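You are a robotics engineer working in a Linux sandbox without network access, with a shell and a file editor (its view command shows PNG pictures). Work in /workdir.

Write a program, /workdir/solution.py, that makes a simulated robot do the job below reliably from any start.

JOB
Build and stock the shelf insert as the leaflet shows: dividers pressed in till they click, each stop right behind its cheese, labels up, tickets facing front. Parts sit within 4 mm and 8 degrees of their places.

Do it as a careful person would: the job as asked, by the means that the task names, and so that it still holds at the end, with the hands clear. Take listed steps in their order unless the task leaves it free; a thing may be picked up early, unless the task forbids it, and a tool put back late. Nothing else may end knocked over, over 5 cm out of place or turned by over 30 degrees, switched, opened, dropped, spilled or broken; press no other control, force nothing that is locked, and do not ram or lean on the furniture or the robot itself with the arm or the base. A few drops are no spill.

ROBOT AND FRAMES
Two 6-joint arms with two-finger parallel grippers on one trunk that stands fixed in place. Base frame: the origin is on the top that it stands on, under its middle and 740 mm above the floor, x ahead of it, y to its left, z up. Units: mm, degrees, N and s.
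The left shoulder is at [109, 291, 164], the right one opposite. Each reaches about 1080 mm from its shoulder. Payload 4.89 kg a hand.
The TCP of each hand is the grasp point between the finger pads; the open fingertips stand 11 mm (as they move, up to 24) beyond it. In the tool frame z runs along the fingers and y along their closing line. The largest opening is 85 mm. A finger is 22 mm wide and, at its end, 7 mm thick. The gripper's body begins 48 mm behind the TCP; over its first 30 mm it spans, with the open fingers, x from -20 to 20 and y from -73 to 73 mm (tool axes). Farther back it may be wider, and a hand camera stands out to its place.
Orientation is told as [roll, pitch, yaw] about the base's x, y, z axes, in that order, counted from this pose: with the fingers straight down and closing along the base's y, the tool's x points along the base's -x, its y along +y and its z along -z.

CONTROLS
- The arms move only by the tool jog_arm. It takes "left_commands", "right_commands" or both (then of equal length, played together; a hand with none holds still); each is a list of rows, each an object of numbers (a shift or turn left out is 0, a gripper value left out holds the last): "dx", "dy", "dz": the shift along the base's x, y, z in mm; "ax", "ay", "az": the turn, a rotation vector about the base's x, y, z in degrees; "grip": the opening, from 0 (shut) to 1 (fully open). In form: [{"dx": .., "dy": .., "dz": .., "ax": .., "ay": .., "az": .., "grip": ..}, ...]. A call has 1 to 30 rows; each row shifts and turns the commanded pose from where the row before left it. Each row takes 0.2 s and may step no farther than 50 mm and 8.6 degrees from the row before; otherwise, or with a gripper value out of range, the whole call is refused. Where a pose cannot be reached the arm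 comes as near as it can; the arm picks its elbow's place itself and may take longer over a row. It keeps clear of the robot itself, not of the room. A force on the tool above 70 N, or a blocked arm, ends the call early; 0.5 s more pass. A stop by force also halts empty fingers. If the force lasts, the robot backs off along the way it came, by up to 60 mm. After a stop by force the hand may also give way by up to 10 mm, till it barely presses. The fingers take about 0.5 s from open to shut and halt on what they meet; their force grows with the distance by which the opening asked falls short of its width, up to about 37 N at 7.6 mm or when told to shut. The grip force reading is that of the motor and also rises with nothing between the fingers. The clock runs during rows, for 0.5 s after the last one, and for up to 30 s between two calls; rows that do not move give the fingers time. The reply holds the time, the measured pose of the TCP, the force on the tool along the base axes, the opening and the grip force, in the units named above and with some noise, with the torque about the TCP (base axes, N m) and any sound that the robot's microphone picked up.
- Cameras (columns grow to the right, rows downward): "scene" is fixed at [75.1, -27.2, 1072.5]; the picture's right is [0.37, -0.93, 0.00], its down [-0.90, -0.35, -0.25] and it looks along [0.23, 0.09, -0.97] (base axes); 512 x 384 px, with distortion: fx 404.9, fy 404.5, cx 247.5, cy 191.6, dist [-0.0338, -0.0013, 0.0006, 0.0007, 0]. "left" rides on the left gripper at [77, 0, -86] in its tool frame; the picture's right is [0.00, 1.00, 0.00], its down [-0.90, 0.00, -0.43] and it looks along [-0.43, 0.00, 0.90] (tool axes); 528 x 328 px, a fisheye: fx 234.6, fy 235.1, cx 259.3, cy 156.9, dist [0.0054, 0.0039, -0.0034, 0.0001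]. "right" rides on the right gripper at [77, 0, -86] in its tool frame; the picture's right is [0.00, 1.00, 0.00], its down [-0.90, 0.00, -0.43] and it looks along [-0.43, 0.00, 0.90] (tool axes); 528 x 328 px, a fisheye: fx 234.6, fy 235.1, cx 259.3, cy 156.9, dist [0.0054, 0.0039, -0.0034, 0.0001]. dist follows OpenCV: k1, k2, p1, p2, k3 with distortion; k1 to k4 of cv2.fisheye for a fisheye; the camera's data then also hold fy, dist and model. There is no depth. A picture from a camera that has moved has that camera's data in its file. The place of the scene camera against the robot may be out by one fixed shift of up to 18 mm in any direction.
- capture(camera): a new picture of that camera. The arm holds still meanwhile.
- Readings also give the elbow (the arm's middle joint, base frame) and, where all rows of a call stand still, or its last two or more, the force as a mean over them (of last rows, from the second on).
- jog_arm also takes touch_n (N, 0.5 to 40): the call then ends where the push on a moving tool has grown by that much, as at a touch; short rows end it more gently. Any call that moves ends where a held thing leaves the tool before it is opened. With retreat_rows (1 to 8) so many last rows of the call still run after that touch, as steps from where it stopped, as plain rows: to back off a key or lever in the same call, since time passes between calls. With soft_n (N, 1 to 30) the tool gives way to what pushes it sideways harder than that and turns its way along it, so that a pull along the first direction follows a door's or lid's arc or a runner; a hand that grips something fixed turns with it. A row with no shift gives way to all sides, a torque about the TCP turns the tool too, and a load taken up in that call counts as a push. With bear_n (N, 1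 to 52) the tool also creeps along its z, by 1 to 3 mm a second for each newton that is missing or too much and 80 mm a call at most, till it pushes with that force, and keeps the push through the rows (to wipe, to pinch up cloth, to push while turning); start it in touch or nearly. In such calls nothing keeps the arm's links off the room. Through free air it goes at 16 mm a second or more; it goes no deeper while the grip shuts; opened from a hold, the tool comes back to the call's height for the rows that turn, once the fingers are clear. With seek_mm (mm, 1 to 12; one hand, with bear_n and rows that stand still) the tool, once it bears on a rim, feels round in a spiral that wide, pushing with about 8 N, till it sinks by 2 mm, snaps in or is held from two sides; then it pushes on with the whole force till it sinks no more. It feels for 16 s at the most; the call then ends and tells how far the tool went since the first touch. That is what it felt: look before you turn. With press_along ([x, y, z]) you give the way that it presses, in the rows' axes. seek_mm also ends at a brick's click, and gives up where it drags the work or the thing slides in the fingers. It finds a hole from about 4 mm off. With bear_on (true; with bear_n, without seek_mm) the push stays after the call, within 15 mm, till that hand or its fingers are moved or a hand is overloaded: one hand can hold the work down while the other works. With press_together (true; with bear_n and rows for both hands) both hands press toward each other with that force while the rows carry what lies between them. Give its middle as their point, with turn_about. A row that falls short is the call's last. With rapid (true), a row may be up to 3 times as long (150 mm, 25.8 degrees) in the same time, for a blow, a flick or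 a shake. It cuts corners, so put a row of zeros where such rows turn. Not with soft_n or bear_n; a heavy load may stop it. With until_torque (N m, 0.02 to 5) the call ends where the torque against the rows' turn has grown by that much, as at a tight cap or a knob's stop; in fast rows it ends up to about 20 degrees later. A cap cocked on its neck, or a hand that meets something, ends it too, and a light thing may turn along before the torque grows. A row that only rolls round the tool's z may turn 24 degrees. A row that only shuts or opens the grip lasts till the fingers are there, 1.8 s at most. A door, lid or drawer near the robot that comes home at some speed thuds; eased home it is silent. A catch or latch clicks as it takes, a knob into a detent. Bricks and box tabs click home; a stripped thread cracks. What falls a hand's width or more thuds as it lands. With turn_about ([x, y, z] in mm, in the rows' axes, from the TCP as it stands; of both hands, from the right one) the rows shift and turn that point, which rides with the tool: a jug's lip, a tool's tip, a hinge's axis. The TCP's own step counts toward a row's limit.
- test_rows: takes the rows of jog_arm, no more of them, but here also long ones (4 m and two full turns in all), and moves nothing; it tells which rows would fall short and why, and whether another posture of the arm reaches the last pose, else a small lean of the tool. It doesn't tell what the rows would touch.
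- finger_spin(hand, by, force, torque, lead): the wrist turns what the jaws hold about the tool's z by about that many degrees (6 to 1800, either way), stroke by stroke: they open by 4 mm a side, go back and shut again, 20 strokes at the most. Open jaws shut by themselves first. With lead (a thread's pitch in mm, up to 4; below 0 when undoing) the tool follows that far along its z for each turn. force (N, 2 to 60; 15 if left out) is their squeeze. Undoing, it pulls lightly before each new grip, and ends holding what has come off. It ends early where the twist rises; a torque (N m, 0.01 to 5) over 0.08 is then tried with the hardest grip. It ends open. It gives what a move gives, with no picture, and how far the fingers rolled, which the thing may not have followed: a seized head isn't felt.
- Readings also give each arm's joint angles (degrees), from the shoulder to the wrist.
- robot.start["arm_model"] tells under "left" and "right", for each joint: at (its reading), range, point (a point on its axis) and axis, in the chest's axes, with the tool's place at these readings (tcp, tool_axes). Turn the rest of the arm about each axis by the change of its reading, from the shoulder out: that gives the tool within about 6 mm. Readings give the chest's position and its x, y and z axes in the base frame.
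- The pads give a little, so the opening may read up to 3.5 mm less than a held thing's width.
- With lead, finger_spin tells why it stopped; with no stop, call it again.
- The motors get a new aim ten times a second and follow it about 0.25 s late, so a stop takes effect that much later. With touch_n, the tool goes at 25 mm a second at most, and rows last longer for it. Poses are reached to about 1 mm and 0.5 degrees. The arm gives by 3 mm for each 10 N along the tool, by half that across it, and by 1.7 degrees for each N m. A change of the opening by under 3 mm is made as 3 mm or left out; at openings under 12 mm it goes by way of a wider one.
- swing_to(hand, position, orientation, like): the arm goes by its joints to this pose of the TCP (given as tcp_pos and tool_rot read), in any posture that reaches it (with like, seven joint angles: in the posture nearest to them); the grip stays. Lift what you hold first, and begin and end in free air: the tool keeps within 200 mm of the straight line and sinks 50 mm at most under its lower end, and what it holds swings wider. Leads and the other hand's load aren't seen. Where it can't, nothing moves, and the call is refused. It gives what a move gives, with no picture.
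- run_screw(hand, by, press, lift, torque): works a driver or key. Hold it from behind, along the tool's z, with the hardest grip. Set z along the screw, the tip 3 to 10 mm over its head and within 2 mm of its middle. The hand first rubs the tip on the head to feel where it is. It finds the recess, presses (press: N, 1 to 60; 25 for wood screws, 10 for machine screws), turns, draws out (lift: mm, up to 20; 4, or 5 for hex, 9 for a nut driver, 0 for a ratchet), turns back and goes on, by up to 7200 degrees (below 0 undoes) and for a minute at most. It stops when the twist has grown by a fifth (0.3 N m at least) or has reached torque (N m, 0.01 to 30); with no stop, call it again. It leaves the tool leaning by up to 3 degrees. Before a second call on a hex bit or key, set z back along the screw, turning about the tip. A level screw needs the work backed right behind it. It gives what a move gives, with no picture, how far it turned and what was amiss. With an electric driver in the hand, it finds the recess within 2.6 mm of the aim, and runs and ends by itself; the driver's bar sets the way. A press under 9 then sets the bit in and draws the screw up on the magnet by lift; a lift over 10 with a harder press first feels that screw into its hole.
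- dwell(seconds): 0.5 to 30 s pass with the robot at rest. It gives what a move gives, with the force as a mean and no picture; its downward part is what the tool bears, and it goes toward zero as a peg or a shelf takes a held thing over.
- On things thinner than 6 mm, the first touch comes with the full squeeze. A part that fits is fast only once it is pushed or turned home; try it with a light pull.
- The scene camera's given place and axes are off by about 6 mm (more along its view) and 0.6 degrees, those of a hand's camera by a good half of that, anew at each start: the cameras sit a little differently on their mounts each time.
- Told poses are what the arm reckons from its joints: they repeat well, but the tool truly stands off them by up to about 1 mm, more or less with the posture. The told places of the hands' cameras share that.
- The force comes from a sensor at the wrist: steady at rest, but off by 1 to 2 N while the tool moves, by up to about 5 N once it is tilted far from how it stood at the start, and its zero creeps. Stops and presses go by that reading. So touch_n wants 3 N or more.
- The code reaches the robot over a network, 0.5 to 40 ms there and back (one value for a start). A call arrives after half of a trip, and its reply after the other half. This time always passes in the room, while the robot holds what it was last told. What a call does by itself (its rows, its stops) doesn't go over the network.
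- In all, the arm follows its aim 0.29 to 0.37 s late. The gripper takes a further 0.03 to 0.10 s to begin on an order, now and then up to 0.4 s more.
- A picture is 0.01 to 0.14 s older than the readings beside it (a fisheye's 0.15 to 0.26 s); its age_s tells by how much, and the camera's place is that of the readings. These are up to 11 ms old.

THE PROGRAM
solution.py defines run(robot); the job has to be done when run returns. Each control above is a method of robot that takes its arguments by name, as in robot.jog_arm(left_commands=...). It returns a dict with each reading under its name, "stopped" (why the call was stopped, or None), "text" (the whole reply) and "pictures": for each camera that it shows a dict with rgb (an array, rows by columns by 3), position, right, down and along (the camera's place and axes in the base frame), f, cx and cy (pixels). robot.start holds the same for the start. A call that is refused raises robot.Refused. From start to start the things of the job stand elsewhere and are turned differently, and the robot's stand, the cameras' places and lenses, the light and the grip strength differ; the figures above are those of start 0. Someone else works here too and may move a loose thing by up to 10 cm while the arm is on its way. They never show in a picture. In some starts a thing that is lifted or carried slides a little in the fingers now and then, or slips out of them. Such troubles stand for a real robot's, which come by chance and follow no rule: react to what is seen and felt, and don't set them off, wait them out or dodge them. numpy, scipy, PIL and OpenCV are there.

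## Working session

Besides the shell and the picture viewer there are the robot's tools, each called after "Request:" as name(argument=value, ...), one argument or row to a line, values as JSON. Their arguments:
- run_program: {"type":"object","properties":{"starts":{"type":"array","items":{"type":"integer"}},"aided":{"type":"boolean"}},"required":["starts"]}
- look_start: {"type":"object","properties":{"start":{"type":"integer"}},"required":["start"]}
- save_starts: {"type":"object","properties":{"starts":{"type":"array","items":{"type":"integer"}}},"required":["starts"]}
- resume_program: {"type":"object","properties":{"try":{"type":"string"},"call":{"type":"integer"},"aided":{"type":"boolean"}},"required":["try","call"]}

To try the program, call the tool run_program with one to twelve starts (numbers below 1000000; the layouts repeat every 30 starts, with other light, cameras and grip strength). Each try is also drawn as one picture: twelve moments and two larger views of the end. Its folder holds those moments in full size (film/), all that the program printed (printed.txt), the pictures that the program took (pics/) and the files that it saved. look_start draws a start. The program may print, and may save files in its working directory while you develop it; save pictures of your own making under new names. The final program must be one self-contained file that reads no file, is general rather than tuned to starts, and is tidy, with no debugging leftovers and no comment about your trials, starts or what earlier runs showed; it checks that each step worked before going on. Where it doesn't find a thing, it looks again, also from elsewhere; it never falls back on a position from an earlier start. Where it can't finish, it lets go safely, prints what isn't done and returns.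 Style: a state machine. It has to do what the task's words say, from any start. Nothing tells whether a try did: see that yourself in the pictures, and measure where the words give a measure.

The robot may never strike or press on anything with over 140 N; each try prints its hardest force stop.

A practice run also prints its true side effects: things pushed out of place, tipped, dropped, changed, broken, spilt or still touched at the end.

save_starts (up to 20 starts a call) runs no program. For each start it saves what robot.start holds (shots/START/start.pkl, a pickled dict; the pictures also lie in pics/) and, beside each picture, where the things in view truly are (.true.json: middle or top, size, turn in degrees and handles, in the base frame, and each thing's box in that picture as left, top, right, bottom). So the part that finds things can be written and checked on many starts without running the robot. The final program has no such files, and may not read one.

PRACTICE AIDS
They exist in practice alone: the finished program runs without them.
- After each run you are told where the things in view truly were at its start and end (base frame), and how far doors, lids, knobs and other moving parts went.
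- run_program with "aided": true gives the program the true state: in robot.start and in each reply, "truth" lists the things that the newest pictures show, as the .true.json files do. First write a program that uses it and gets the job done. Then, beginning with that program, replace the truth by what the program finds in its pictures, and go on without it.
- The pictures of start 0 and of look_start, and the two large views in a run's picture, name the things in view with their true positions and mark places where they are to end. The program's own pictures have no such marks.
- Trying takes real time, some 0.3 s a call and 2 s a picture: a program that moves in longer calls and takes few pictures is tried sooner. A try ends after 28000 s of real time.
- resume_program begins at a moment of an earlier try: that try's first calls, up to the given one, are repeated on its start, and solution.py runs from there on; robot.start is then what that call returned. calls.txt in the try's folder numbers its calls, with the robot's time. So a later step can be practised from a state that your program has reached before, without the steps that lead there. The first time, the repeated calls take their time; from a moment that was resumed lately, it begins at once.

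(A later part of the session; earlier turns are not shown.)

```bash
cd /workdir && cat dev/job.py
```

```text
# ---------------------------------------------------------------- the job

class State(enum.Enum):
    CLEAR = enum.auto()
    SURVEY = enum.auto()
    READ = enum.auto()
    CHOOSE = enum.auto()
    APPROACH = enum.auto()
    GRASP = enum.auto()
    CARRY = enum.auto()
    INSERT = enum.auto()
    PRESS = enum.auto()
    TAMP = enum.auto()
    SET_DOWN = enum.auto()
    CHECK = enum.auto()
    LOCATE = enum.auto()
    NUDGE = enum.auto()
    MAKE_ROOM = enum.auto()
    HAND_OVER = enum.auto()
    PUT_ASIDE = enum.auto()
    INSPECT = enum.auto()
    STOW = enum.auto()


class Stuck(Exception):
    """The job cannot go on."""


Find = namedtuple("Find", "local carrier share unread")

SURVEYS = ([pose(380, y, 350, 90) for y in (100, -70, -240, -410)],
           [pose(330, -420, 350), pose(430, -250, 350), pose(300, -60, 350, -60), pose(380, 150, 350)])
MEETINGS = [pose(x, y, 230, yaw) for yaw in (0, -25, 25) for x, y in ((360, 0), (420, 0), (330, 80), (330, -80))]
HEADROOM, HOVER, NUDGE, STEEPEST = 22.0, 70.0, 38.0, 52.0
ROUGH_SHARE, GOOD_SHARE, SURE_SHARE, GOOD_COLOUR = 0.15, 0.42, 0.6, 0.05
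MAX_TRIES, MAX_INSPECTIONS = 36, 4
SLOT_DEPTH, ENTRY = DECK_TOP - SLOT_FLOOR, 6.5
SLOT_PECKS = [(0, 0), (0, 0), (0, -0.9), (0, 0.9), (1.4, 0), (-1.4, 0), (1.4, 0.9), (-1.4, -0.9), (1.4, -0.9),
              (-1.4, 0.9), (0, -1.7), (0, 1.7), (2.8, 0), (-2.8, 0), (4.2, 0), (-4.2, 0)]
LANE_PECKS = [(0, 0), (2, 0), (-2, 0), (0, 2), (0, -2), (4, 0), (-4, 0), (0, 0)]


class Job:
    def __init__(self, robot):
        self.robot = robot
        self.left, self.right = Arm(robot, "left"), Arm(robot, "right")
        self.arm, self.calibrated = self.right, set()
        self.deck = Thing("deck", deck_boxes())
        self.leaflet = Thing("leaflet", leaflet_boxes(), np.arange(-45, 46, 7.5))
        self.divider_rack = Thing("divider rack", divider_rack_boxes(), HALF_TURN)
        self.tag_rack = Thing("tag rack", tag_rack_boxes())
        self.dividers, self.stops = [Divider() for _ in DIVIDER_SEATS], [Stop() for _ in STOP_SEATS]
        self.tickets, self.cheeses = [Ticket(n) for n in CHEESE_LENGTH], [Cheese(n) for n in CHEESE_LENGTH]
        self.parts = self.dividers + self.stops + self.tickets + self.cheeses
        self.fixtures = [self.deck, self.divider_rack, self.tag_rack]
        self.bases = [box(*arm.base[:2], 160, 160, 0, 300, None) for arm in (self.left, self.right)]
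        self.rack(self.dividers, DIVIDER_SEATS, self.divider_rack)
        self.rack(self.stops, STOP_SEATS, self.tag_rack)
        self.views, self.tries, self.inspections = [], Counter(), 0
        self.part = self.grasp = None
        self.trail, self.nudged, self.misses, self.in_the_way, self.fast = [], [], [], [], set()

    def run(self):
        state = State.CLEAR
        try:
            while state is not None:
                state = getattr(self, "on_" + state.name.lower())()
        except (Stuck, self.robot.Refused) as trouble:
            print("Stopped:", trouble)
            self.let_go()
        missing = [part.name for part in self.parts if not self.done(part)]
        print("Not done: " + ", ".join(missing) if missing else "The shelf insert is built and stocked.")

    def let_go(self):
        """Puts down what the hand holds and takes the hand away."""
        with contextlib.suppress(Stuck, self.robot.Refused):
            if self.part is not None and self.part.carrier is self.arm and self.holding():
                self.on_put_aside()
        with contextlib.suppress(self.robot.Refused):
            self.on_stow()

    def count_try(self):
        self.tries[self.part] += 1
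        if self.tries[self.part] > MAX_TRIES:
            raise Stuck(f"the {self.part.name} could not be put in")

    # ----- what is where

    @staticmethod
    def rack(parts, seats, rack):
        for part, seat in zip(parts, seats):
            part.home = (seat, rack)
            part.put(seat, rack)

    def assembly(self, thing):
        """A thing's boxes and those of what rides on it, in its own frame."""
        return thing.boxes + [b for p in self.parts if p.carrier is thing for b in moved(p.boxes, p.local)]

    def scene(self, *without):
        """The boxes of all known things but these and what rides on them."""
        return [b for t in (self.leaflet, *self.fixtures, *self.parts)
                if t not in without and t.carrier not in without for b in t.placed()]

    def refit(self, thing, views):
        """Corrects a thing's place and heading from pictures; tells whether it was there."""
        level = Pose(thing.pose.origin, EYE)
        match = fit(moved(self.assembly(thing), ~level @ thing.pose), level, views, self.scene(thing))
        there = match.share > GOOD_SHARE and match.count > 30
        log("refit", thing.name, P(~level @ match.pose), round(match.share, 2), match.count)
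        if there:
            thing.put(match.pose @ ~level @ thing.pose)
        return there

    def spot(self, thing, views, area=TABLE_TOP, enough=GOOD_SHARE):
        """Searches pictures for a thing that stands on the table; tells whether it was found."""
        match = search(self.assembly(thing), thing.yaws, views, self.scene(thing), area)
        log("spot", thing.name, P(match.pose), round(match.share, 2), match.count)
        if match.share < (enough if self.arm in self.calibrated else ROUGH_SHARE) or match.count < 60:
            return False
        former_yaw = 0.0 if thing.pose is None else thing.pose.yaw
        turned = thing.yaws is HALF_TURN and abs(wrap(match.pose.yaw - former_yaw)) > 90
        thing.put(match.pose @ pose(yaw=180 * turned))
        return True

    def tour(self, poses):
        return [self.arm.look() for hand in poses
                if self.clearance(hand, MAX_OPENING) > 8 and self.arm.can_travel(hand) and self.arm.travel(hand)]

    def find(self, thing):
        """Looks for the deck or a rack round its last place, then over the whole table."""
        self.rise(250)
        centre = thing.pose.origin
        if self.spot(thing, self.tour(self.arm.viewpoints(centre, 290)), (centre[:2] - 150, centre[:2] + 150)):
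            return
        if not any(self.spot(thing, self.tour(poses)) for poses in SURVEYS):
            raise Stuck(f"the {thing.name} was not found")

    def follow(self, views):
        """Corrects the places of the things that stand free, and seeks those that should be in view but are not."""
        for thing in self.fixtures + [c for c in self.cheeses if c.carrier is None and c.pose is not None]:
            centre = thing.pose.origin
            if sum(view.sees(centre[None])[0] for view in views) > 1 and not self.refit(thing, views):
                self.spot(thing, views, (centre[:2] - 130, centre[:2] + 130))

    def verify(self, part, place, views):
        """Whether pictures show a part in a place."""
        match = refine(part, place, views, self.scene(part), (6, 4, 3, 2, 2))
        log("verify", part.name, P(~place @ match.pose), round(match.share, 2), match.count)
        return match.share > GOOD_SHARE and match.count > 40 and part.is_at(match.pose, place)

    def lose(self, *places):
        """Gives the part up as lying somewhere along these places."""
        self.trail = list(places)
        self.part.put(None)
        return State.LOCATE

    def dropped(self):
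        return self.lose(self.trail[0], self.arm.pose.origin)

    # ----- the arms

    @property
    def other(self):
        return self.left if self.arm is self.right else self.right

    def arms_for(self, point):
        """Both arms, the handier one first."""
        return sorted((self.left, self.right),
                      key=lambda arm: abs(np.linalg.norm(point - arm.base) - 480) - 150 * (arm is self.arm))

    def use(self, arm):
        """Parks the other arm beside the table and brings this one over the deck."""
        if arm is not self.arm:
            self.rise()
            self.arm.park()
            self.arm = arm
            if not (arm.unpark() and arm.travel(self.deck.pose @ pose(z=300), MAX_OPENING)):
                raise Stuck(f"the {arm.side} arm cannot come to the deck")
        if arm not in self.calibrated and not self.calibrate([]):
            self.find(self.deck)
            if not self.calibrate([]):
                raise Stuck(f"the {arm.side} camera does not show the deck clearly")

    def calibrate(self, views):
        """Finds how the camera sits on the hand from views of the deck, high and low and from three sides."""
        side, deck, camera = self.arm.sign * 90, self.deck, self.arm.camera
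        if not views:
            views = self.tour([deck.pose @ pose(0, y, 320, -side) for y in (-side * 1.2, side * 1.6)])
            camera.balance(views)
        views = views + self.tour([deck.pose @ pose(20, 0, 145, yaw) for yaw in (-side, 0, side)])
        match = fit(self.assembly(deck), deck.pose, views, self.scene(deck), ON_TABLE, (12, 8, 5, 3, 2, 2), 3.0, True)
        log("calibrate", P(match.pose), match.share, camera.mount)
        if match.share < SURE_SHARE:
            camera.mount[:] = 0
            return False
        deck.put(match.pose)
        self.calibrated.add(self.arm)
        return True

    def clearance(self, hand, opening):
        """The least distance from the hand to the table and to any thing but the part."""
        boxes = moved(hand_boxes(opening), hand)
        near = [b for b in self.scene(self.part, self.arm) if b.half.min() > 0.1
                and distance(hand.at(0, 0, 100)[None], [b])[0] < 250]
        return min(outline(boxes)[:, 2].min(), gap(boxes, [MAST, *near]))

    def over(self, hand):
        """The pose straight above at which the hand and its load clear all things."""
        load = hand_boxes(0) + [b for p in self.parts if p.carrier is self.arm for b in moved(p.boxes, p.local)]
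        top = outline(self.scene(self.leaflet, self.arm), 20.0)[:, 2].max()
        return hand.shifted(UP * max(0.0, top + HEADROOM - outline(moved(load, hand))[:, 2].min()))

    def rise(self, height=0.0):
        hand = self.over(self.arm.aim)
        hand = hand.shifted(UP * max(0.0, height - hand.origin[2]))
        if hand.origin[2] > self.arm.aim.origin[2] + 1:
            self.arm.move(hand)

    def can_go(self, hand, *further):
        return self.arm.can_travel(self.over(hand), hand, *further)

    def go(self, hand, opening=None):
        """Crosses the table above all things and comes down to a pose."""
        return self.arm.travel(self.over(hand), opening) and self.arm.move(hand)

    def hand_for(self, place):
        return place @ ~self.part.local

    def holding(self):
        return self.arm.opening > max(self.grasp.width - 4.5, 1.2)

    def take(self, arm, grasp):
        """Closes a hand on the part; tells whether the fingers halted at its width."""
        arm.grip(0 if grasp.width < 12 else grasp.width - 8)
        if max(grasp.width - 4.5, 1.2) < arm.opening < grasp.width + 2.5:
            self.part.put(self.part.squared(~arm.pose @ self.part.pose), arm)
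            return True
        arm.grip(grasp.opening)
        return False

    def feel(self, place, start, end=-3.0):
        """Lowers the held part over a place from one height towards another; tells at which it came to rest."""
        arm, above = self.arm, self.hand_for(place.shifted(start * UP))
        arm.move(arm.aim.shifted(UP * max(0.0, above.origin[2] - arm.aim.origin[2])), above)
        arm.move(self.hand_for(place.shifted(end * UP)), step=3.0, touch_n=5)
        log("at", P(~place @ self.part.pose))
        return (self.part.pose.origin - place.origin)[2]

    # ----- the states: getting to know the table

    def on_clear(self):
        for arm in (self.left, self.right):
            x, y, z = arm.aim.origin
            if not arm.move(Pose(vec(min(x, 450), y, max(z, 350)), arm.aim.axes), opening=MAX_OPENING):
                raise Stuck(f"the {arm.side} hand cannot rise")
        self.left.park()
        return State.SURVEY

    def on_survey(self):
        """Finds the deck, the leaflet, the racks and the cheeses."""
        wanted = [self.leaflet, *self.fixtures, *self.cheeses]
        for poses, enough in zip(SURVEYS * 2, np.linspace(GOOD_SHARE, ROUGH_SHARE, 4)):
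            self.views = self.views[-4:] * bool(self.calibrated) + self.tour(poses)
            self.arm.camera.balance(self.views)
            if self.calibrated or (self.spot(self.deck, self.views) and self.calibrate(self.views)):
                wanted = [t for t in wanted if t.pose is None and not self.spot(t, self.views, enough=enough)]
            if not wanted:
                return State.READ
        raise Stuck("not found: " + ", ".join(t.name for t in wanted))

    def on_read(self):
        """Takes the lanes' order from the leaflet's plan view, and tells the tickets apart by colour."""
        def drawn(order):
            patches = [decal(56, PLAN_Y + PLAN_PITCH * (i - 1), 16, 20, 0.5, c.name) for i, c in enumerate(order)]
            return tint(moved(patches, self.leaflet.pose @ SHEET), self.views, self.scene(self.leaflet))

        def racked(order):
            boxes = [b for t, seat in zip(order, TICKET_SEATS) for b in moved(t.boxes, self.tag_rack.pose @ seat)]
            return tint(boxes, self.views, self.scene())

        lanes = max(itertools.permutations(self.cheeses), key=drawn)
        self.rack(max(itertools.permutations(self.tickets), key=racked), TICKET_SEATS, self.tag_rack)
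        log("lanes", [c.name for c in lanes], np.sort([drawn(o) for o in itertools.permutations(self.cheeses)])[-2:])
        for divider, y in zip(self.dividers, DIVIDER_YS):
            divider.target = pose(DIVIDER_X, y, SLOT_FLOOR)
        for cheese, ticket, stop in zip(self.cheeses, self.tickets, self.stops):
            y = LANE_YS[lanes.index(cheese)]
            stop_x = min(x for x in STOP_XS if x - 3 > LIP_BACK + cheese.size[0])
            stop.target, ticket.target = pose(stop_x, y, SLOT_FLOOR, -90), pose(TICKET_X, y, SLOT_FLOOR, -90)
            cheese.target = pose((LIP_BACK + stop_x - 3) / 2, y, DECK_TOP)
        self.parts[-3:] = lanes[0], lanes[2], lanes[1]
        self.left.obstacles = self.right.obstacles = [MAST, *self.leaflet.placed()]
        self.use(self.left)
        return State.CHOOSE

    # ----- the states: putting a part in

    def on_choose(self):
        if self.in_the_way:
            self.part = self.in_the_way[0]
            return State.APPROACH
        self.part = next((part for part in self.parts if not self.done(part)), None)
        if self.part is None:
            return State.INSPECT
        return State.TAMP if self.part.carrier is self.deck else State.APPROACH

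    def done(self, part):
        return part.carrier is self.deck and (part in self.fast or not isinstance(part, Divider))

    def crowded(self):
        """Whether a cheese in the next lane leaves room for no more than the fingertips."""
        return self.part in self.cheeses and any(
< truncated lines 315-488 >
....CARRY
        return State.CHECK

    def on_check(self):
        """Lets the part go, and looks at it from both sides."""
        part, arm = self.part, self.arm
        arm.grip(part.size[1] + (4 if isinstance(part, Cheese) else 10))
        part.put(part.target, self.deck)
        arm.move(arm.aim @ pose(z=35))
        self.rise()
        across = wrap(arm.polar(arm.aim)[3] + 90, 180)
        views = self.tour(self.arm.viewpoints(part.pose.origin, 130, (across, across - np.copysign(160, across))))
        self.refit(self.deck, views)
        return State.CHOOSE if self.verify(part, part.pose, views) else self.lose(part.pose.origin)

    def on_inspect(self):
        """Looks the whole insert over from three sides, and goes back to a part that is not in its place."""
        self.inspections += 1
        self.rise(170)
        views = self.tour(self.arm.viewpoints(self.deck.pose.origin, 170, back=0))
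        if not self.refit(self.deck, views):
            self.find(self.deck)
        loose = [part for part in self.parts if part not in self.fast]
        self.part = next((part for part in loose if not self.verify(part, part.pose, views)), None)
        if self.part is None or self.inspections > MAX_INSPECTIONS:
            return State.STOW
        return self.lose(self.part.pose.origin)

    def on_stow(self):
        self.arm.move(self.arm.aim.shifted(UP * max(0.0, 300 - self.arm.aim.origin[2])))

    # ----- the states: getting back a part that has fallen or been moved

    def likely_spots(self):
        """Lists of spots where the lost part may lie: where it was left, along its trail, anywhere on the table."""
        if len(self.trail) == 1:
            yield self.trail
        trail, views = np.linspace(self.trail[-1], self.trail[0], 4), []
        area = (trail.min(0)[:2] - 150, trail.max(0)[:2] + 150)
        for poses in ([self.arm.viewpoints(p, 240, [yaw])[0] for p, yaw in zip(trail, (-90, 0, 90, 0))], *SURVEYS):
            self.use(self.right if area is TABLE_TOP else self.arm)
            self.rise(240)
            views += self.tour(poses)
            self.follow(views)
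            evidence = [Evidence(view, self.part, self.scene() + self.bases) for view in views]
            guessed = tumbled_guesses(self.part, evidence, area)[:12] if views else []
            yield [guess.at(*self.part.middle) for guess in guessed] + self.trail
            area = TABLE_TOP

    def on_locate(self):
        """Looks closely at one likely spot after the other, and asks for less as the search goes on."""
        part, tried, finds = self.part, [], []
        self.count_try()
        self.rise(130)
        self.arm.grip(MAX_OPENING)
        for enough, spots in zip((SURE_SHARE, 0.5, GOOD_SHARE, GOOD_SHARE), self.likely_spots()):
            for spot in spots:
                if all(np.linalg.norm((spot - other)[:2]) > 45 for other in tried):
                    log("guess", part.name, spot)
                    tried.append(spot)
                    finds += self.examine(spot)
                    if any(find.share > SURE_SHARE for find in finds):
                        break
            if any(find.share > enough for find in finds):
                best = max(finds, key=lambda find: find.share)
                part.put(best.local, best.carrier)
                part.unread = best.unread
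                part.sightings.append(part.pose.at(*part.middle))
                return State.CHOOSE
        raise Stuck(f"the {part.name} was not found")

    def close_views(self, spot):
        """Pictures of a spot from several sides; from farther off, or by the other arm, where it is hard to reach."""
        views, height = [], max(np.clip(spot[2], 0, 100) + 80, self.over(pose()).origin[2])
        for arm, back in itertools.product(self.arms_for(spot), (65 if isinstance(self.part, Cheese) else 30, 130)):
            poses = list(filter(arm.within, arm.viewpoints(spot, height + back / 3 - 10, (-135, -45, 45, 135), back)))
            if len(views) < 3 and poses:
                self.use(arm)
                views += self.tour(poses)
        return views

    def examine(self, spot):
        """Looks closely at a spot; lists how the part lies, if the pictures show it there."""
        part, views = self.part, self.close_views(spot)
        if len(views) < 2:
            return []
        self.follow(views)
        seats = [(local, thing) for local, thing in filter(None, ((part.target, self.deck), part.home))
                 if np.linalg.norm(((thing.pose @ local).origin - spot)[:2]) < 60]
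        for local, thing in seats:
            if self.verify(part, thing.pose @ local, views):
                return [Find(local, thing, 1.0, False)]
        hints = [thing.pose @ local @ pose(z=z) for local, thing in seats for z in (6, 12)]
        match, colour = locate(part, views, self.scene() + self.bases, (spot[:2] - 60, spot[:2] + 60), hints)
        log("located", part.name, P(match.pose), round(match.share, 2), match.count, "colour", round(colour, 2), "marks", round(part.marks(match, views, self.scene()), 3))
        if match.count < 0.4 * len(views) * (part.size[0] + part.size[2]):
            return []
        borne_out = bool(colour > max(GOOD_COLOUR, 3 * (SURE_SHARE - match.share)))
        unread = isinstance(part, Ticket) and part.marks(match, views, self.scene()) <= 0
        return [Find(match.pose, None, match.share, unread)] * borne_out

    def nudges(self):
        """Poses of the shut hand on the part or behind it, with a shift that takes it to the open; the best first."""
        part = self.part
        points, middle = face_points(part.placed(), 3.0)[0], part.pose.at(*part.middle)
        foot = points[:, 2].min()
        walls = [MAST, *self.bases, *(b for b in self.scene(part) if b.half.min() > 0.1
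                                      and outline([b])[:, 2].max() > foot + 3)]

        def room(way):
            gaps = np.array([distance(points[::5] + way * length, walls) for length in (6, 12, 24, NUDGE, 80, 130)])
            blocked = np.maximum.accumulate(np.mean(gaps == 0, 1))
            return np.max((np.minimum(gaps, 30).mean(1) - 300 * blocked)[3:] - vec(0, 4, 8))

        def on_top(way):
            return vec(*middle[:2], points[np.linalg.norm((points - middle)[:, :2], axis=1) < 12, 2].max())

        def behind(way):
            band = points[np.abs((points - middle) @ np.cross(UP, way)) < 9]
            back = (middle - band) @ way
            return vec(*(middle - way * (back.max() + 16))[:2], band[back > back.max() - 4, 2].min() + 1.5)

        ways = [unit(axis * (1 - UP)) for axis in AXES @ part.pose.axes.T if abs(axis[2]) < 0.9]
        ways += [turn(angle)[:, 0] for angle in range(0, 360, 15)]
        holds = (on_top, behind) if abs(part.pose.axes[2, 1]) > 0.97 else (behind, on_top)
        for way, hold, yaw in itertools.product(sorted(ways, key=room, reverse=True)[:14], holds, (90, 270, 0, 180)):
            hand = Pose(hold(way) + finger_reach(0) * UP, turn(bearing(way) + yaw))
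            if hold is on_top or gap(moved(hand_boxes(0), hand), part.placed()) > 1:
                yield hand, way, hold is on_top

    def on_nudge(self):
        """Drags or pushes a part that leaves the fingers no room, in a way that has not been in vain before."""
        middle = self.part.pose.at(*self.part.middle)
        nearest = min(self.fixtures, key=lambda thing: distance(middle[None], thing.placed())[0])
        lie = (~nearest.pose).at(*middle)
        in_vain = [(way, drag) for former, way, drag in self.nudged if np.linalg.norm(former - lie) < 14]
        if len(in_vain) > 3:
            return State.MAKE_ROOM
        for (hand, way, drag), arm in itertools.product(self.nudges(), self.arms_for(middle)):
            shift = way * (NUDGE if drag else NUDGE + 9)
            if (any(drag == dragged and way @ went > 0.85 for went, dragged in in_vain) or not arm.within(hand)
                    or min(self.clearance(hand.shifted(share * shift), 0) for share in (0, 0.5, 1)) < 0.5):
                continue
            self.use(arm)
            if self.can_go(hand, hand.shifted(shift)):
                log("drag" if drag else "push", P(hand), shift)
                self.nudged.append((lie, way, drag))
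                self.go(hand @ pose(z=30), 0)
                arm.move(hand @ pose(z=-6 * drag), step=4.0, touch_n=4)
                arm.move(arm.aim.shifted(shift), step=3.0, **({"bear_n": 5} if drag else {"touch_n": 8}))
                arm.move(arm.aim.shifted(-3 * way + 3 * UP))
                return self.lose(middle + NUDGE * way)
        return State.MAKE_ROOM

    def on_make_room(self):
        """Has the nearest loose neighbour of a hemmed-in part put aside, and then the part."""
        part = self.part
        gaps = {other: gap(other.placed(), part.placed()) for other in self.parts
                if other is not part and other not in self.fast and other not in self.in_the_way}
        nearest = min(gaps, key=lambda other: gaps[other] + 30 * isinstance(other, Ticket), default=None)
        if nearest is None or gaps[nearest] > 60:
            raise Stuck(f"the {part.name} cannot be taken as it lies")
        self.in_the_way, self.nudged = [nearest, *(self.in_the_way or [part])], []
        return State.CHOOSE

    def meeting(self, place, *lean):
        """The part's pose at a meeting place, with its top leaning to the free hand as far as the holding hand leans away."""
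        part, sign = self.part, self.arm.sign
        hand = (~part.local).axes[:, 2]
        up, across = unit(hand + UP), sign * unit(hand - UP)
        return place @ pose(roll=-sign * sum(lean)) @ ~Pose(part.middle, np.c_[np.cross(across, up), across, up])

    def read_ticket(self, place):
        """Shows a ticket's hidden face to the other hand's camera, to learn which edge is its top."""
        part, giver, taker = self.part, self.arm, self.other
        if not giver.travel(self.hand_for(self.meeting(place, 30))):
            return
        eyes = [place @ pose(roll=giver.sign * 55) @ pose(z=70, yaw=yaw) for yaw in (0, 180)]
        eye = next((eye for eye in eyes if taker.can_travel(eye)), None)
        if eye is not None and taker.travel(eye, MAX_OPENING):
            views = [taker.look()]
            ways = [part.about_middle(turn(0, pitch)) for pitch in (0, 180)]
            log("read", [part.marks(Match(part.pose @ way, 1, 0), views, []) for way in ways])
            way = max(ways, key=lambda w: part.marks(Match(part.pose @ w, 1.0, 0), views, []))
            part.put(part.local @ way, giver)
            part.unread = False
        taker.unpark()

    def on_hand_over(self):
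        """Passes a plate to the other hand, which takes it by its faces at the top edge."""
        part, giver, taker = self.part, self.arm, self.other
        self.rise(MEETINGS[0].origin[2])
        taker.unpark()
        for place in MEETINGS:
            if not (self.holding() and giver.can_travel(self.hand_for(self.meeting(place)))):
                continue
            if part.unread:
                self.read_ticket(place)
            if part.unread or not giver.travel(self.hand_for(self.meeting(place))):
                continue
            target = self.deck.pose @ part.target
            grasps = sorted(part.second_grasps(~part.local, self.grasp.opening),
                            key=lambda g: g.cost + abs(taker.polar(target @ g.hand)[3]) / 150)
            for grasp in grasps:
                hand = part.pose @ grasp.hand
                if taker.within(target @ grasp.hand) and taker.can_travel(hand @ pose(z=HOVER), hand):
                    return self.pass_over(grasp)
        taker.park()
        return State.PUT_ASIDE if self.holding() else self.dropped()

    def pass_over(self, grasp):
        part, giver, taker = self.part, self.arm, self.other
        hand = part.pose @ grasp.hand
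        log("pass", P(giver.pose), P(hand), P(grasp.hand))
        taker.travel(hand @ pose(z=HOVER), grasp.opening + 6)
        taker.move(hand, touch_n=6)
        if np.linalg.norm(taker.pose.origin - hand.origin) > 4 or not self.take(taker, grasp):
            taker.move(hand @ pose(z=120))
            taker.park()
            giver.move(giver.aim)
            return State.PUT_ASIDE if self.holding() else self.dropped()
        giver.grip(self.grasp.opening + 4)
        giver.move(giver.aim @ pose(z=50))
        giver.grip(MAX_OPENING)
        views = [giver.look(), taker.look()]
        hands = [b for view in views for b in view.gripper]
        match = fit(part.boxes, part.pose, views, self.scene(part) + hands, (0, 1, 2, 4), spacing=1.5)
        log("passed", P(~part.pose @ match.pose), round(match.share, 2), match.count)
        if match.share > GOOD_SHARE:
            part.put(part.squared(~taker.pose @ match.pose), taker)
        giver.move(giver.aim @ pose(z=80))
        giver.park()
        self.arm, self.grasp, self.trail = taker, grasp, [hand.origin]
        return State.CARRY

    def free_places(self):
        """Poses for the held part on the bare table, resting the way that its grasp is meant for."""
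        part, scene = self.part, self.scene(self.arm)
        spots = np.array([vec(x, y, 30) for x in range(220, 580, 30) for y in range(-600, 400, 30)])
        room = np.minimum(distance(spots, [MAST, *scene]), distance(spots + 150 * UP, self.leaflet.placed()) - 100)
        reach = np.linalg.norm(spots - self.arm.base, axis=1)
        far = np.min([np.linalg.norm(spots - arm.base, axis=1) for arm in (self.left, self.right)], 0)
        merit = (np.minimum(room, 110) - np.maximum(0, 320 - far) - 0.1 * np.abs(reach - 450)
                 - 0.1 * np.linalg.norm(spots - self.deck.pose.origin, axis=1))
        axes = swing(part.pose.axes @ self.grasp.rest, UP) @ part.pose.axes
        for spot, yaw in itertools.product(spots[np.argsort(-merit)[:12]], (0, 45, -45, 90, -90, 135, -135, 180)):
            place = Pose(spot - turn(yaw) @ axes @ part.middle, turn(yaw) @ axes)
            yield place.shifted(-UP * outline(moved(part.boxes, place), 2.0)[:, 2].min())

    def on_put_aside(self):
        """Lays the part on the bare table, to take it anew from there."""
        part, arm = self.part, self.arm
        self.rise()
        place = next((p for p in self.free_places() if self.clearance(self.hand_for(p.shifted(8 * UP)), self.grasp.opening) > 2
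                      and self.can_go(self.hand_for(p), self.hand_for(p) @ pose(z=HOVER))), None)
        if place is None:
            raise Stuck(f"there is no room to put the {part.name} down")
        log("aside", P(place), P(self.hand_for(place)))
        self.go(self.hand_for(place.shifted(25 * UP)))
        if not self.holding():
            return self.dropped()
        self.feel(place, 25, -6)
        arm.grip(self.grasp.opening)
        spot = part.pose.at(*part.middle)
        arm.move(arm.aim @ pose(z=HOVER))
        return self.lose(spot)


def run(robot):
    Job(robot).run()
```

```bash
cd /workdir && sed -n 305,500p dev/job.py
```

```text
        if self.part is None:
            return State.INSPECT
        return State.TAMP if self.part.carrier is self.deck else State.APPROACH

    def done(self, part):
        return part.carrier is self.deck and (part in self.fast or not isinstance(part, Divider))

    def crowded(self):
        """Whether a cheese in the next lane leaves room for no more than the fingertips."""
        return self.part in self.cheeses and any(
            c.carrier is self.deck and abs(c.target.origin[1] - self.part.target.origin[1]) < 70 for c in self.cheeses)

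    def has_failed(self, arm, hand):
        return any(arm is other and np.linalg.norm(hand.origin - former.origin) < 4
                   and np.linalg.norm(rotvec(hand.axes @ former.axes.T)) < 8 for other, former in self.misses)

    def plan(self):
        """Chooses the arm and the grasp that reach the part, clear of all else, with the fewest steps to follow."""
        part = self.part

        def effort(arm, grasp):
            hands = [place @ grasp.hand for place in (part.pose, self.deck.pose @ part.target)[:2 - bool(grasp.steps)]]
            return grasp.cost + hands[0].tilt / 15 + sum(abs(arm.polar(hand)[3]) for hand in hands) / 150

        for steps in range(4):
            grasps = [g for g in part.grasps(steps) if (part.pose @ g.hand).tilt < STEEPEST
                      and not (steps == 0 and self.crowded() and part.depth(g) > 11)]
            for arm in self.arms_for(part.pose.origin):
                for grasp in sorted(grasps, key=lambda g: effort(arm, g)):
                    hand = part.pose @ grasp.hand
                    if (arm.within(hand) and not self.has_failed(arm, hand)
                            and self.clearance(hand @ pose(z=2), grasp.opening) > 1):
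                        self.use(arm)
                        if self.can_go(hand @ pose(z=HOVER), hand @ pose(z=-5), hand.shifted(90 * UP)):
                            log("plan", part.name, arm.side, P(hand), "steps", steps, "cost", grasp.cost, "width", grasp.width, P(grasp.hand))
                            return grasp
        return None

    def on_approach(self):
        """Hovers over the part and looks whether it still is where it was."""
        part, whole = self.part, self.part.carrier or self.part
        self.count_try()
        self.rise()
        self.grasp = self.plan()
        if self.grasp is None:
            return State.NUDGE
        if not self.go(part.pose @ self.grasp.hand @ pose(z=HOVER), self.grasp.opening):
            self.misses.append((self.arm, part.pose @ self.grasp.hand))
            return State.APPROACH
        for height in (HOVER, 36):
            before = part.pose
            self.arm.move(before @ self.grasp.hand @ pose(z=height), touch_n=10)
            if not (self.refit(whole, [self.arm.look()]) or (whole is part and part.confirmed)):
                if whole is part:
                    return self.lose(before.origin - 30, before.origin + 30)
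                self.find(whole)
                return State.APPROACH
            if np.linalg.norm(part.pose.origin - before.origin) > 8:
                return State.APPROACH
            if whole is part and isinstance(part, Plate) and abs(before.axes[2, 1]) < 0.9:
                part.put(before)
        return State.GRASP

    def on_grasp(self):
        part, arm, grasp = self.part, self.arm, self.grasp
        hand, racked = part.pose @ grasp.hand, part.carrier is not None
        arm.move(hand @ pose(z=33), hand, touch_n=8)
        self.trail = [part.pose.at(*part.middle)]
        if np.linalg.norm(arm.pose.origin - hand.origin) > 4 or not self.take(arm, grasp):
            self.misses.append((arm, hand))
            arm.move(hand @ pose(z=40))
            return State.APPROACH if racked and self.tries[part] < 3 else self.lose(*self.trail)
        self.fast.discard(part)
        only_aside = part in self.in_the_way
        self.in_the_way = [other for other in self.in_the_way if other is not part]
        arm.move(arm.aim.shifted(15 * (part.pose.axes[:, 2] if grasp.steps == 0 else UP)))
        self.rise()
        if not self.holding():
            return self.dropped()
        if only_aside or grasp.steps > isinstance(part, Plate):
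            return State.PUT_ASIDE
        return State.HAND_OVER if grasp.steps else State.CARRY

    def on_carry(self):
        """Brings the part over its place, and looks at the deck and at how the part sits in the fingers."""
        part, arm = self.part, self.arm
        self.count_try()
        self.rise()
        if not isinstance(part, (Divider, Ticket)):
            part.put(min((part.local, part.local @ pose(yaw=180)),
                         key=lambda held: abs(arm.polar(self.deck.pose @ part.target @ ~held)[3])), arm)
        arrived = self.go(self.hand_for(self.deck.pose @ part.target @ pose(z=60 if isinstance(part, Plate) else 75)))
        if not self.holding():
            return self.dropped()
        if not arrived:
            return State.PUT_ASIDE
        view = arm.look()
        if not self.refit(self.deck, [view]):
            self.find(self.deck)
            return State.CARRY
        if isinstance(part, Cheese):
            return State.SET_DOWN
        match = fit(part.boxes, part.pose, [view], self.scene(part), (1,), (12, 9, 6, 4, 3, 2), 0.7)
        held = match.pose if match.share > GOOD_SHARE else part.pose
        if isinstance(part, Divider):
            held = part.sighted(held, view)
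        log("hold", P(~part.pose @ held), round(match.share, 2), match.count)
        part.put(~arm.pose @ held, arm)
        return State.INSERT

    def stand_on_deck(self):
        """Sets the held plate on the deck beside its slot, to level it and learn how far it reaches down."""
        part, long = self.part, isinstance(self.part, Divider)
        place = self.deck.pose @ pose(7, 5 * long, SLOT_DEPTH) @ part.target
        foot = self.feel(place, 26, -10)
        if long:
            self.arm.press(15)
            foot = self.feel(place, foot + 3, -12)
        part.put(part.local @ pose(z=-foot), self.arm)

    def on_insert(self):
        """Lowers a plate into its slot, trying round about if it lands on the rim."""
        part, arm = self.part, self.arm
        slot, rim, arm.clicks = self.deck.pose @ part.target, SLOT_DEPTH, 0
        for attempt, (x, y) in enumerate(SLOT_PECKS):
            if attempt == 1:
                self.stand_on_deck()
            height = self.feel(slot @ pose(x, y), rim + (4 if attempt else 22))
            if not self.holding():
                return self.dropped()
            if height < rim - ENTRY or arm.clicks:
                return State.PRESS if isinstance(part, Divider) else State.CHECK
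            rim = max(height, SLOT_DEPTH) if attempt else SLOT_DEPTH
        return State.CARRY

    def press_home(self, forces):
        """Presses harder and harder till the divider clicks."""
        for force in forces:
            if not self.arm.clicks:
                self.arm.press(force)
        log("pressed", self.arm.clicks, P(~(self.deck.pose @ self.part.target) @ self.part.pose))
        if self.arm.clicks:
            self.fast.add(self.part)

    def on_press(self):
        self.press_home((15, 26))
        return State.CHECK

    def on_tamp(self):
        """Presses on the top edge of a divider that stands in its slot but has not clicked."""
        part = self.part
        self.count_try()
        self.rise()
        self.use(self.arms_for(part.pose.origin)[0])
        top = part.pose @ pose(z=part.size[2] + finger_reach(0))
        hand = min((top @ pose(yaw=yaw) for yaw in (90, -90)), key=lambda h: abs(self.arm.polar(h)[3]))
        self.go(hand @ pose(z=HOVER), 0)
        if not self.refit(self.deck, [self.arm.look()]):
            self.find(self.deck)
        if np.linalg.norm((part.pose.origin - top.origin)[:2]) > 4:
            return State.TAMP
        self.arm.clicks = 0
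        self.arm.move(hand @ pose(z=20), hand @ pose(z=-4), touch_n=5)
        self.press_home((15, 30, 48))
        if self.arm.clicks or self.arm.pose.origin[2] < top.origin[2] + 1:
            self.fast.add(part)
            return State.CHECK
        part.put(part.pose.shifted(self.arm.pose.origin - top.origin))
        self.arm.move(hand @ pose(z=40))
        return State.APPROACH

    def on_set_down(self):
        """Lowers a cheese between lip and stop, trying round about if it lands on either."""
        part, arm = self.part, self.arm
        place, height = self.deck.pose @ part.target, 65.0
        lowest = part.depth(self.grasp) - 3 if self.crowded() else -2
        for x, y in LANE_PECKS:
            height = self.feel(place @ pose(x, y), height + 4, lowest)
            if not self.holding():
                return self.dropped()
            if height < max(lowest + 2, 5):
                break
        if height > 16:
            return State.PUT_ASIDE if self.tries[part] % 2 else State.CARRY
        return State.CHECK

    def on_check(self):
        """Lets the part go, and looks at it from both sides."""
        part, arm = self.part, self.arm
        arm.grip(part.size[1] + (4 if isinstance(part, Cheese) else 10))
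        part.put(part.target, self.deck)
        arm.move(arm.aim @ pose(z=35))
        self.rise()
        across = wrap(arm.polar(arm.aim)[3] + 90, 180)
        views = self.tour(self.arm.viewpoints(part.pose.origin, 130, (across, across - np.copysign(160, across))))
        self.refit(self.deck, views)
```

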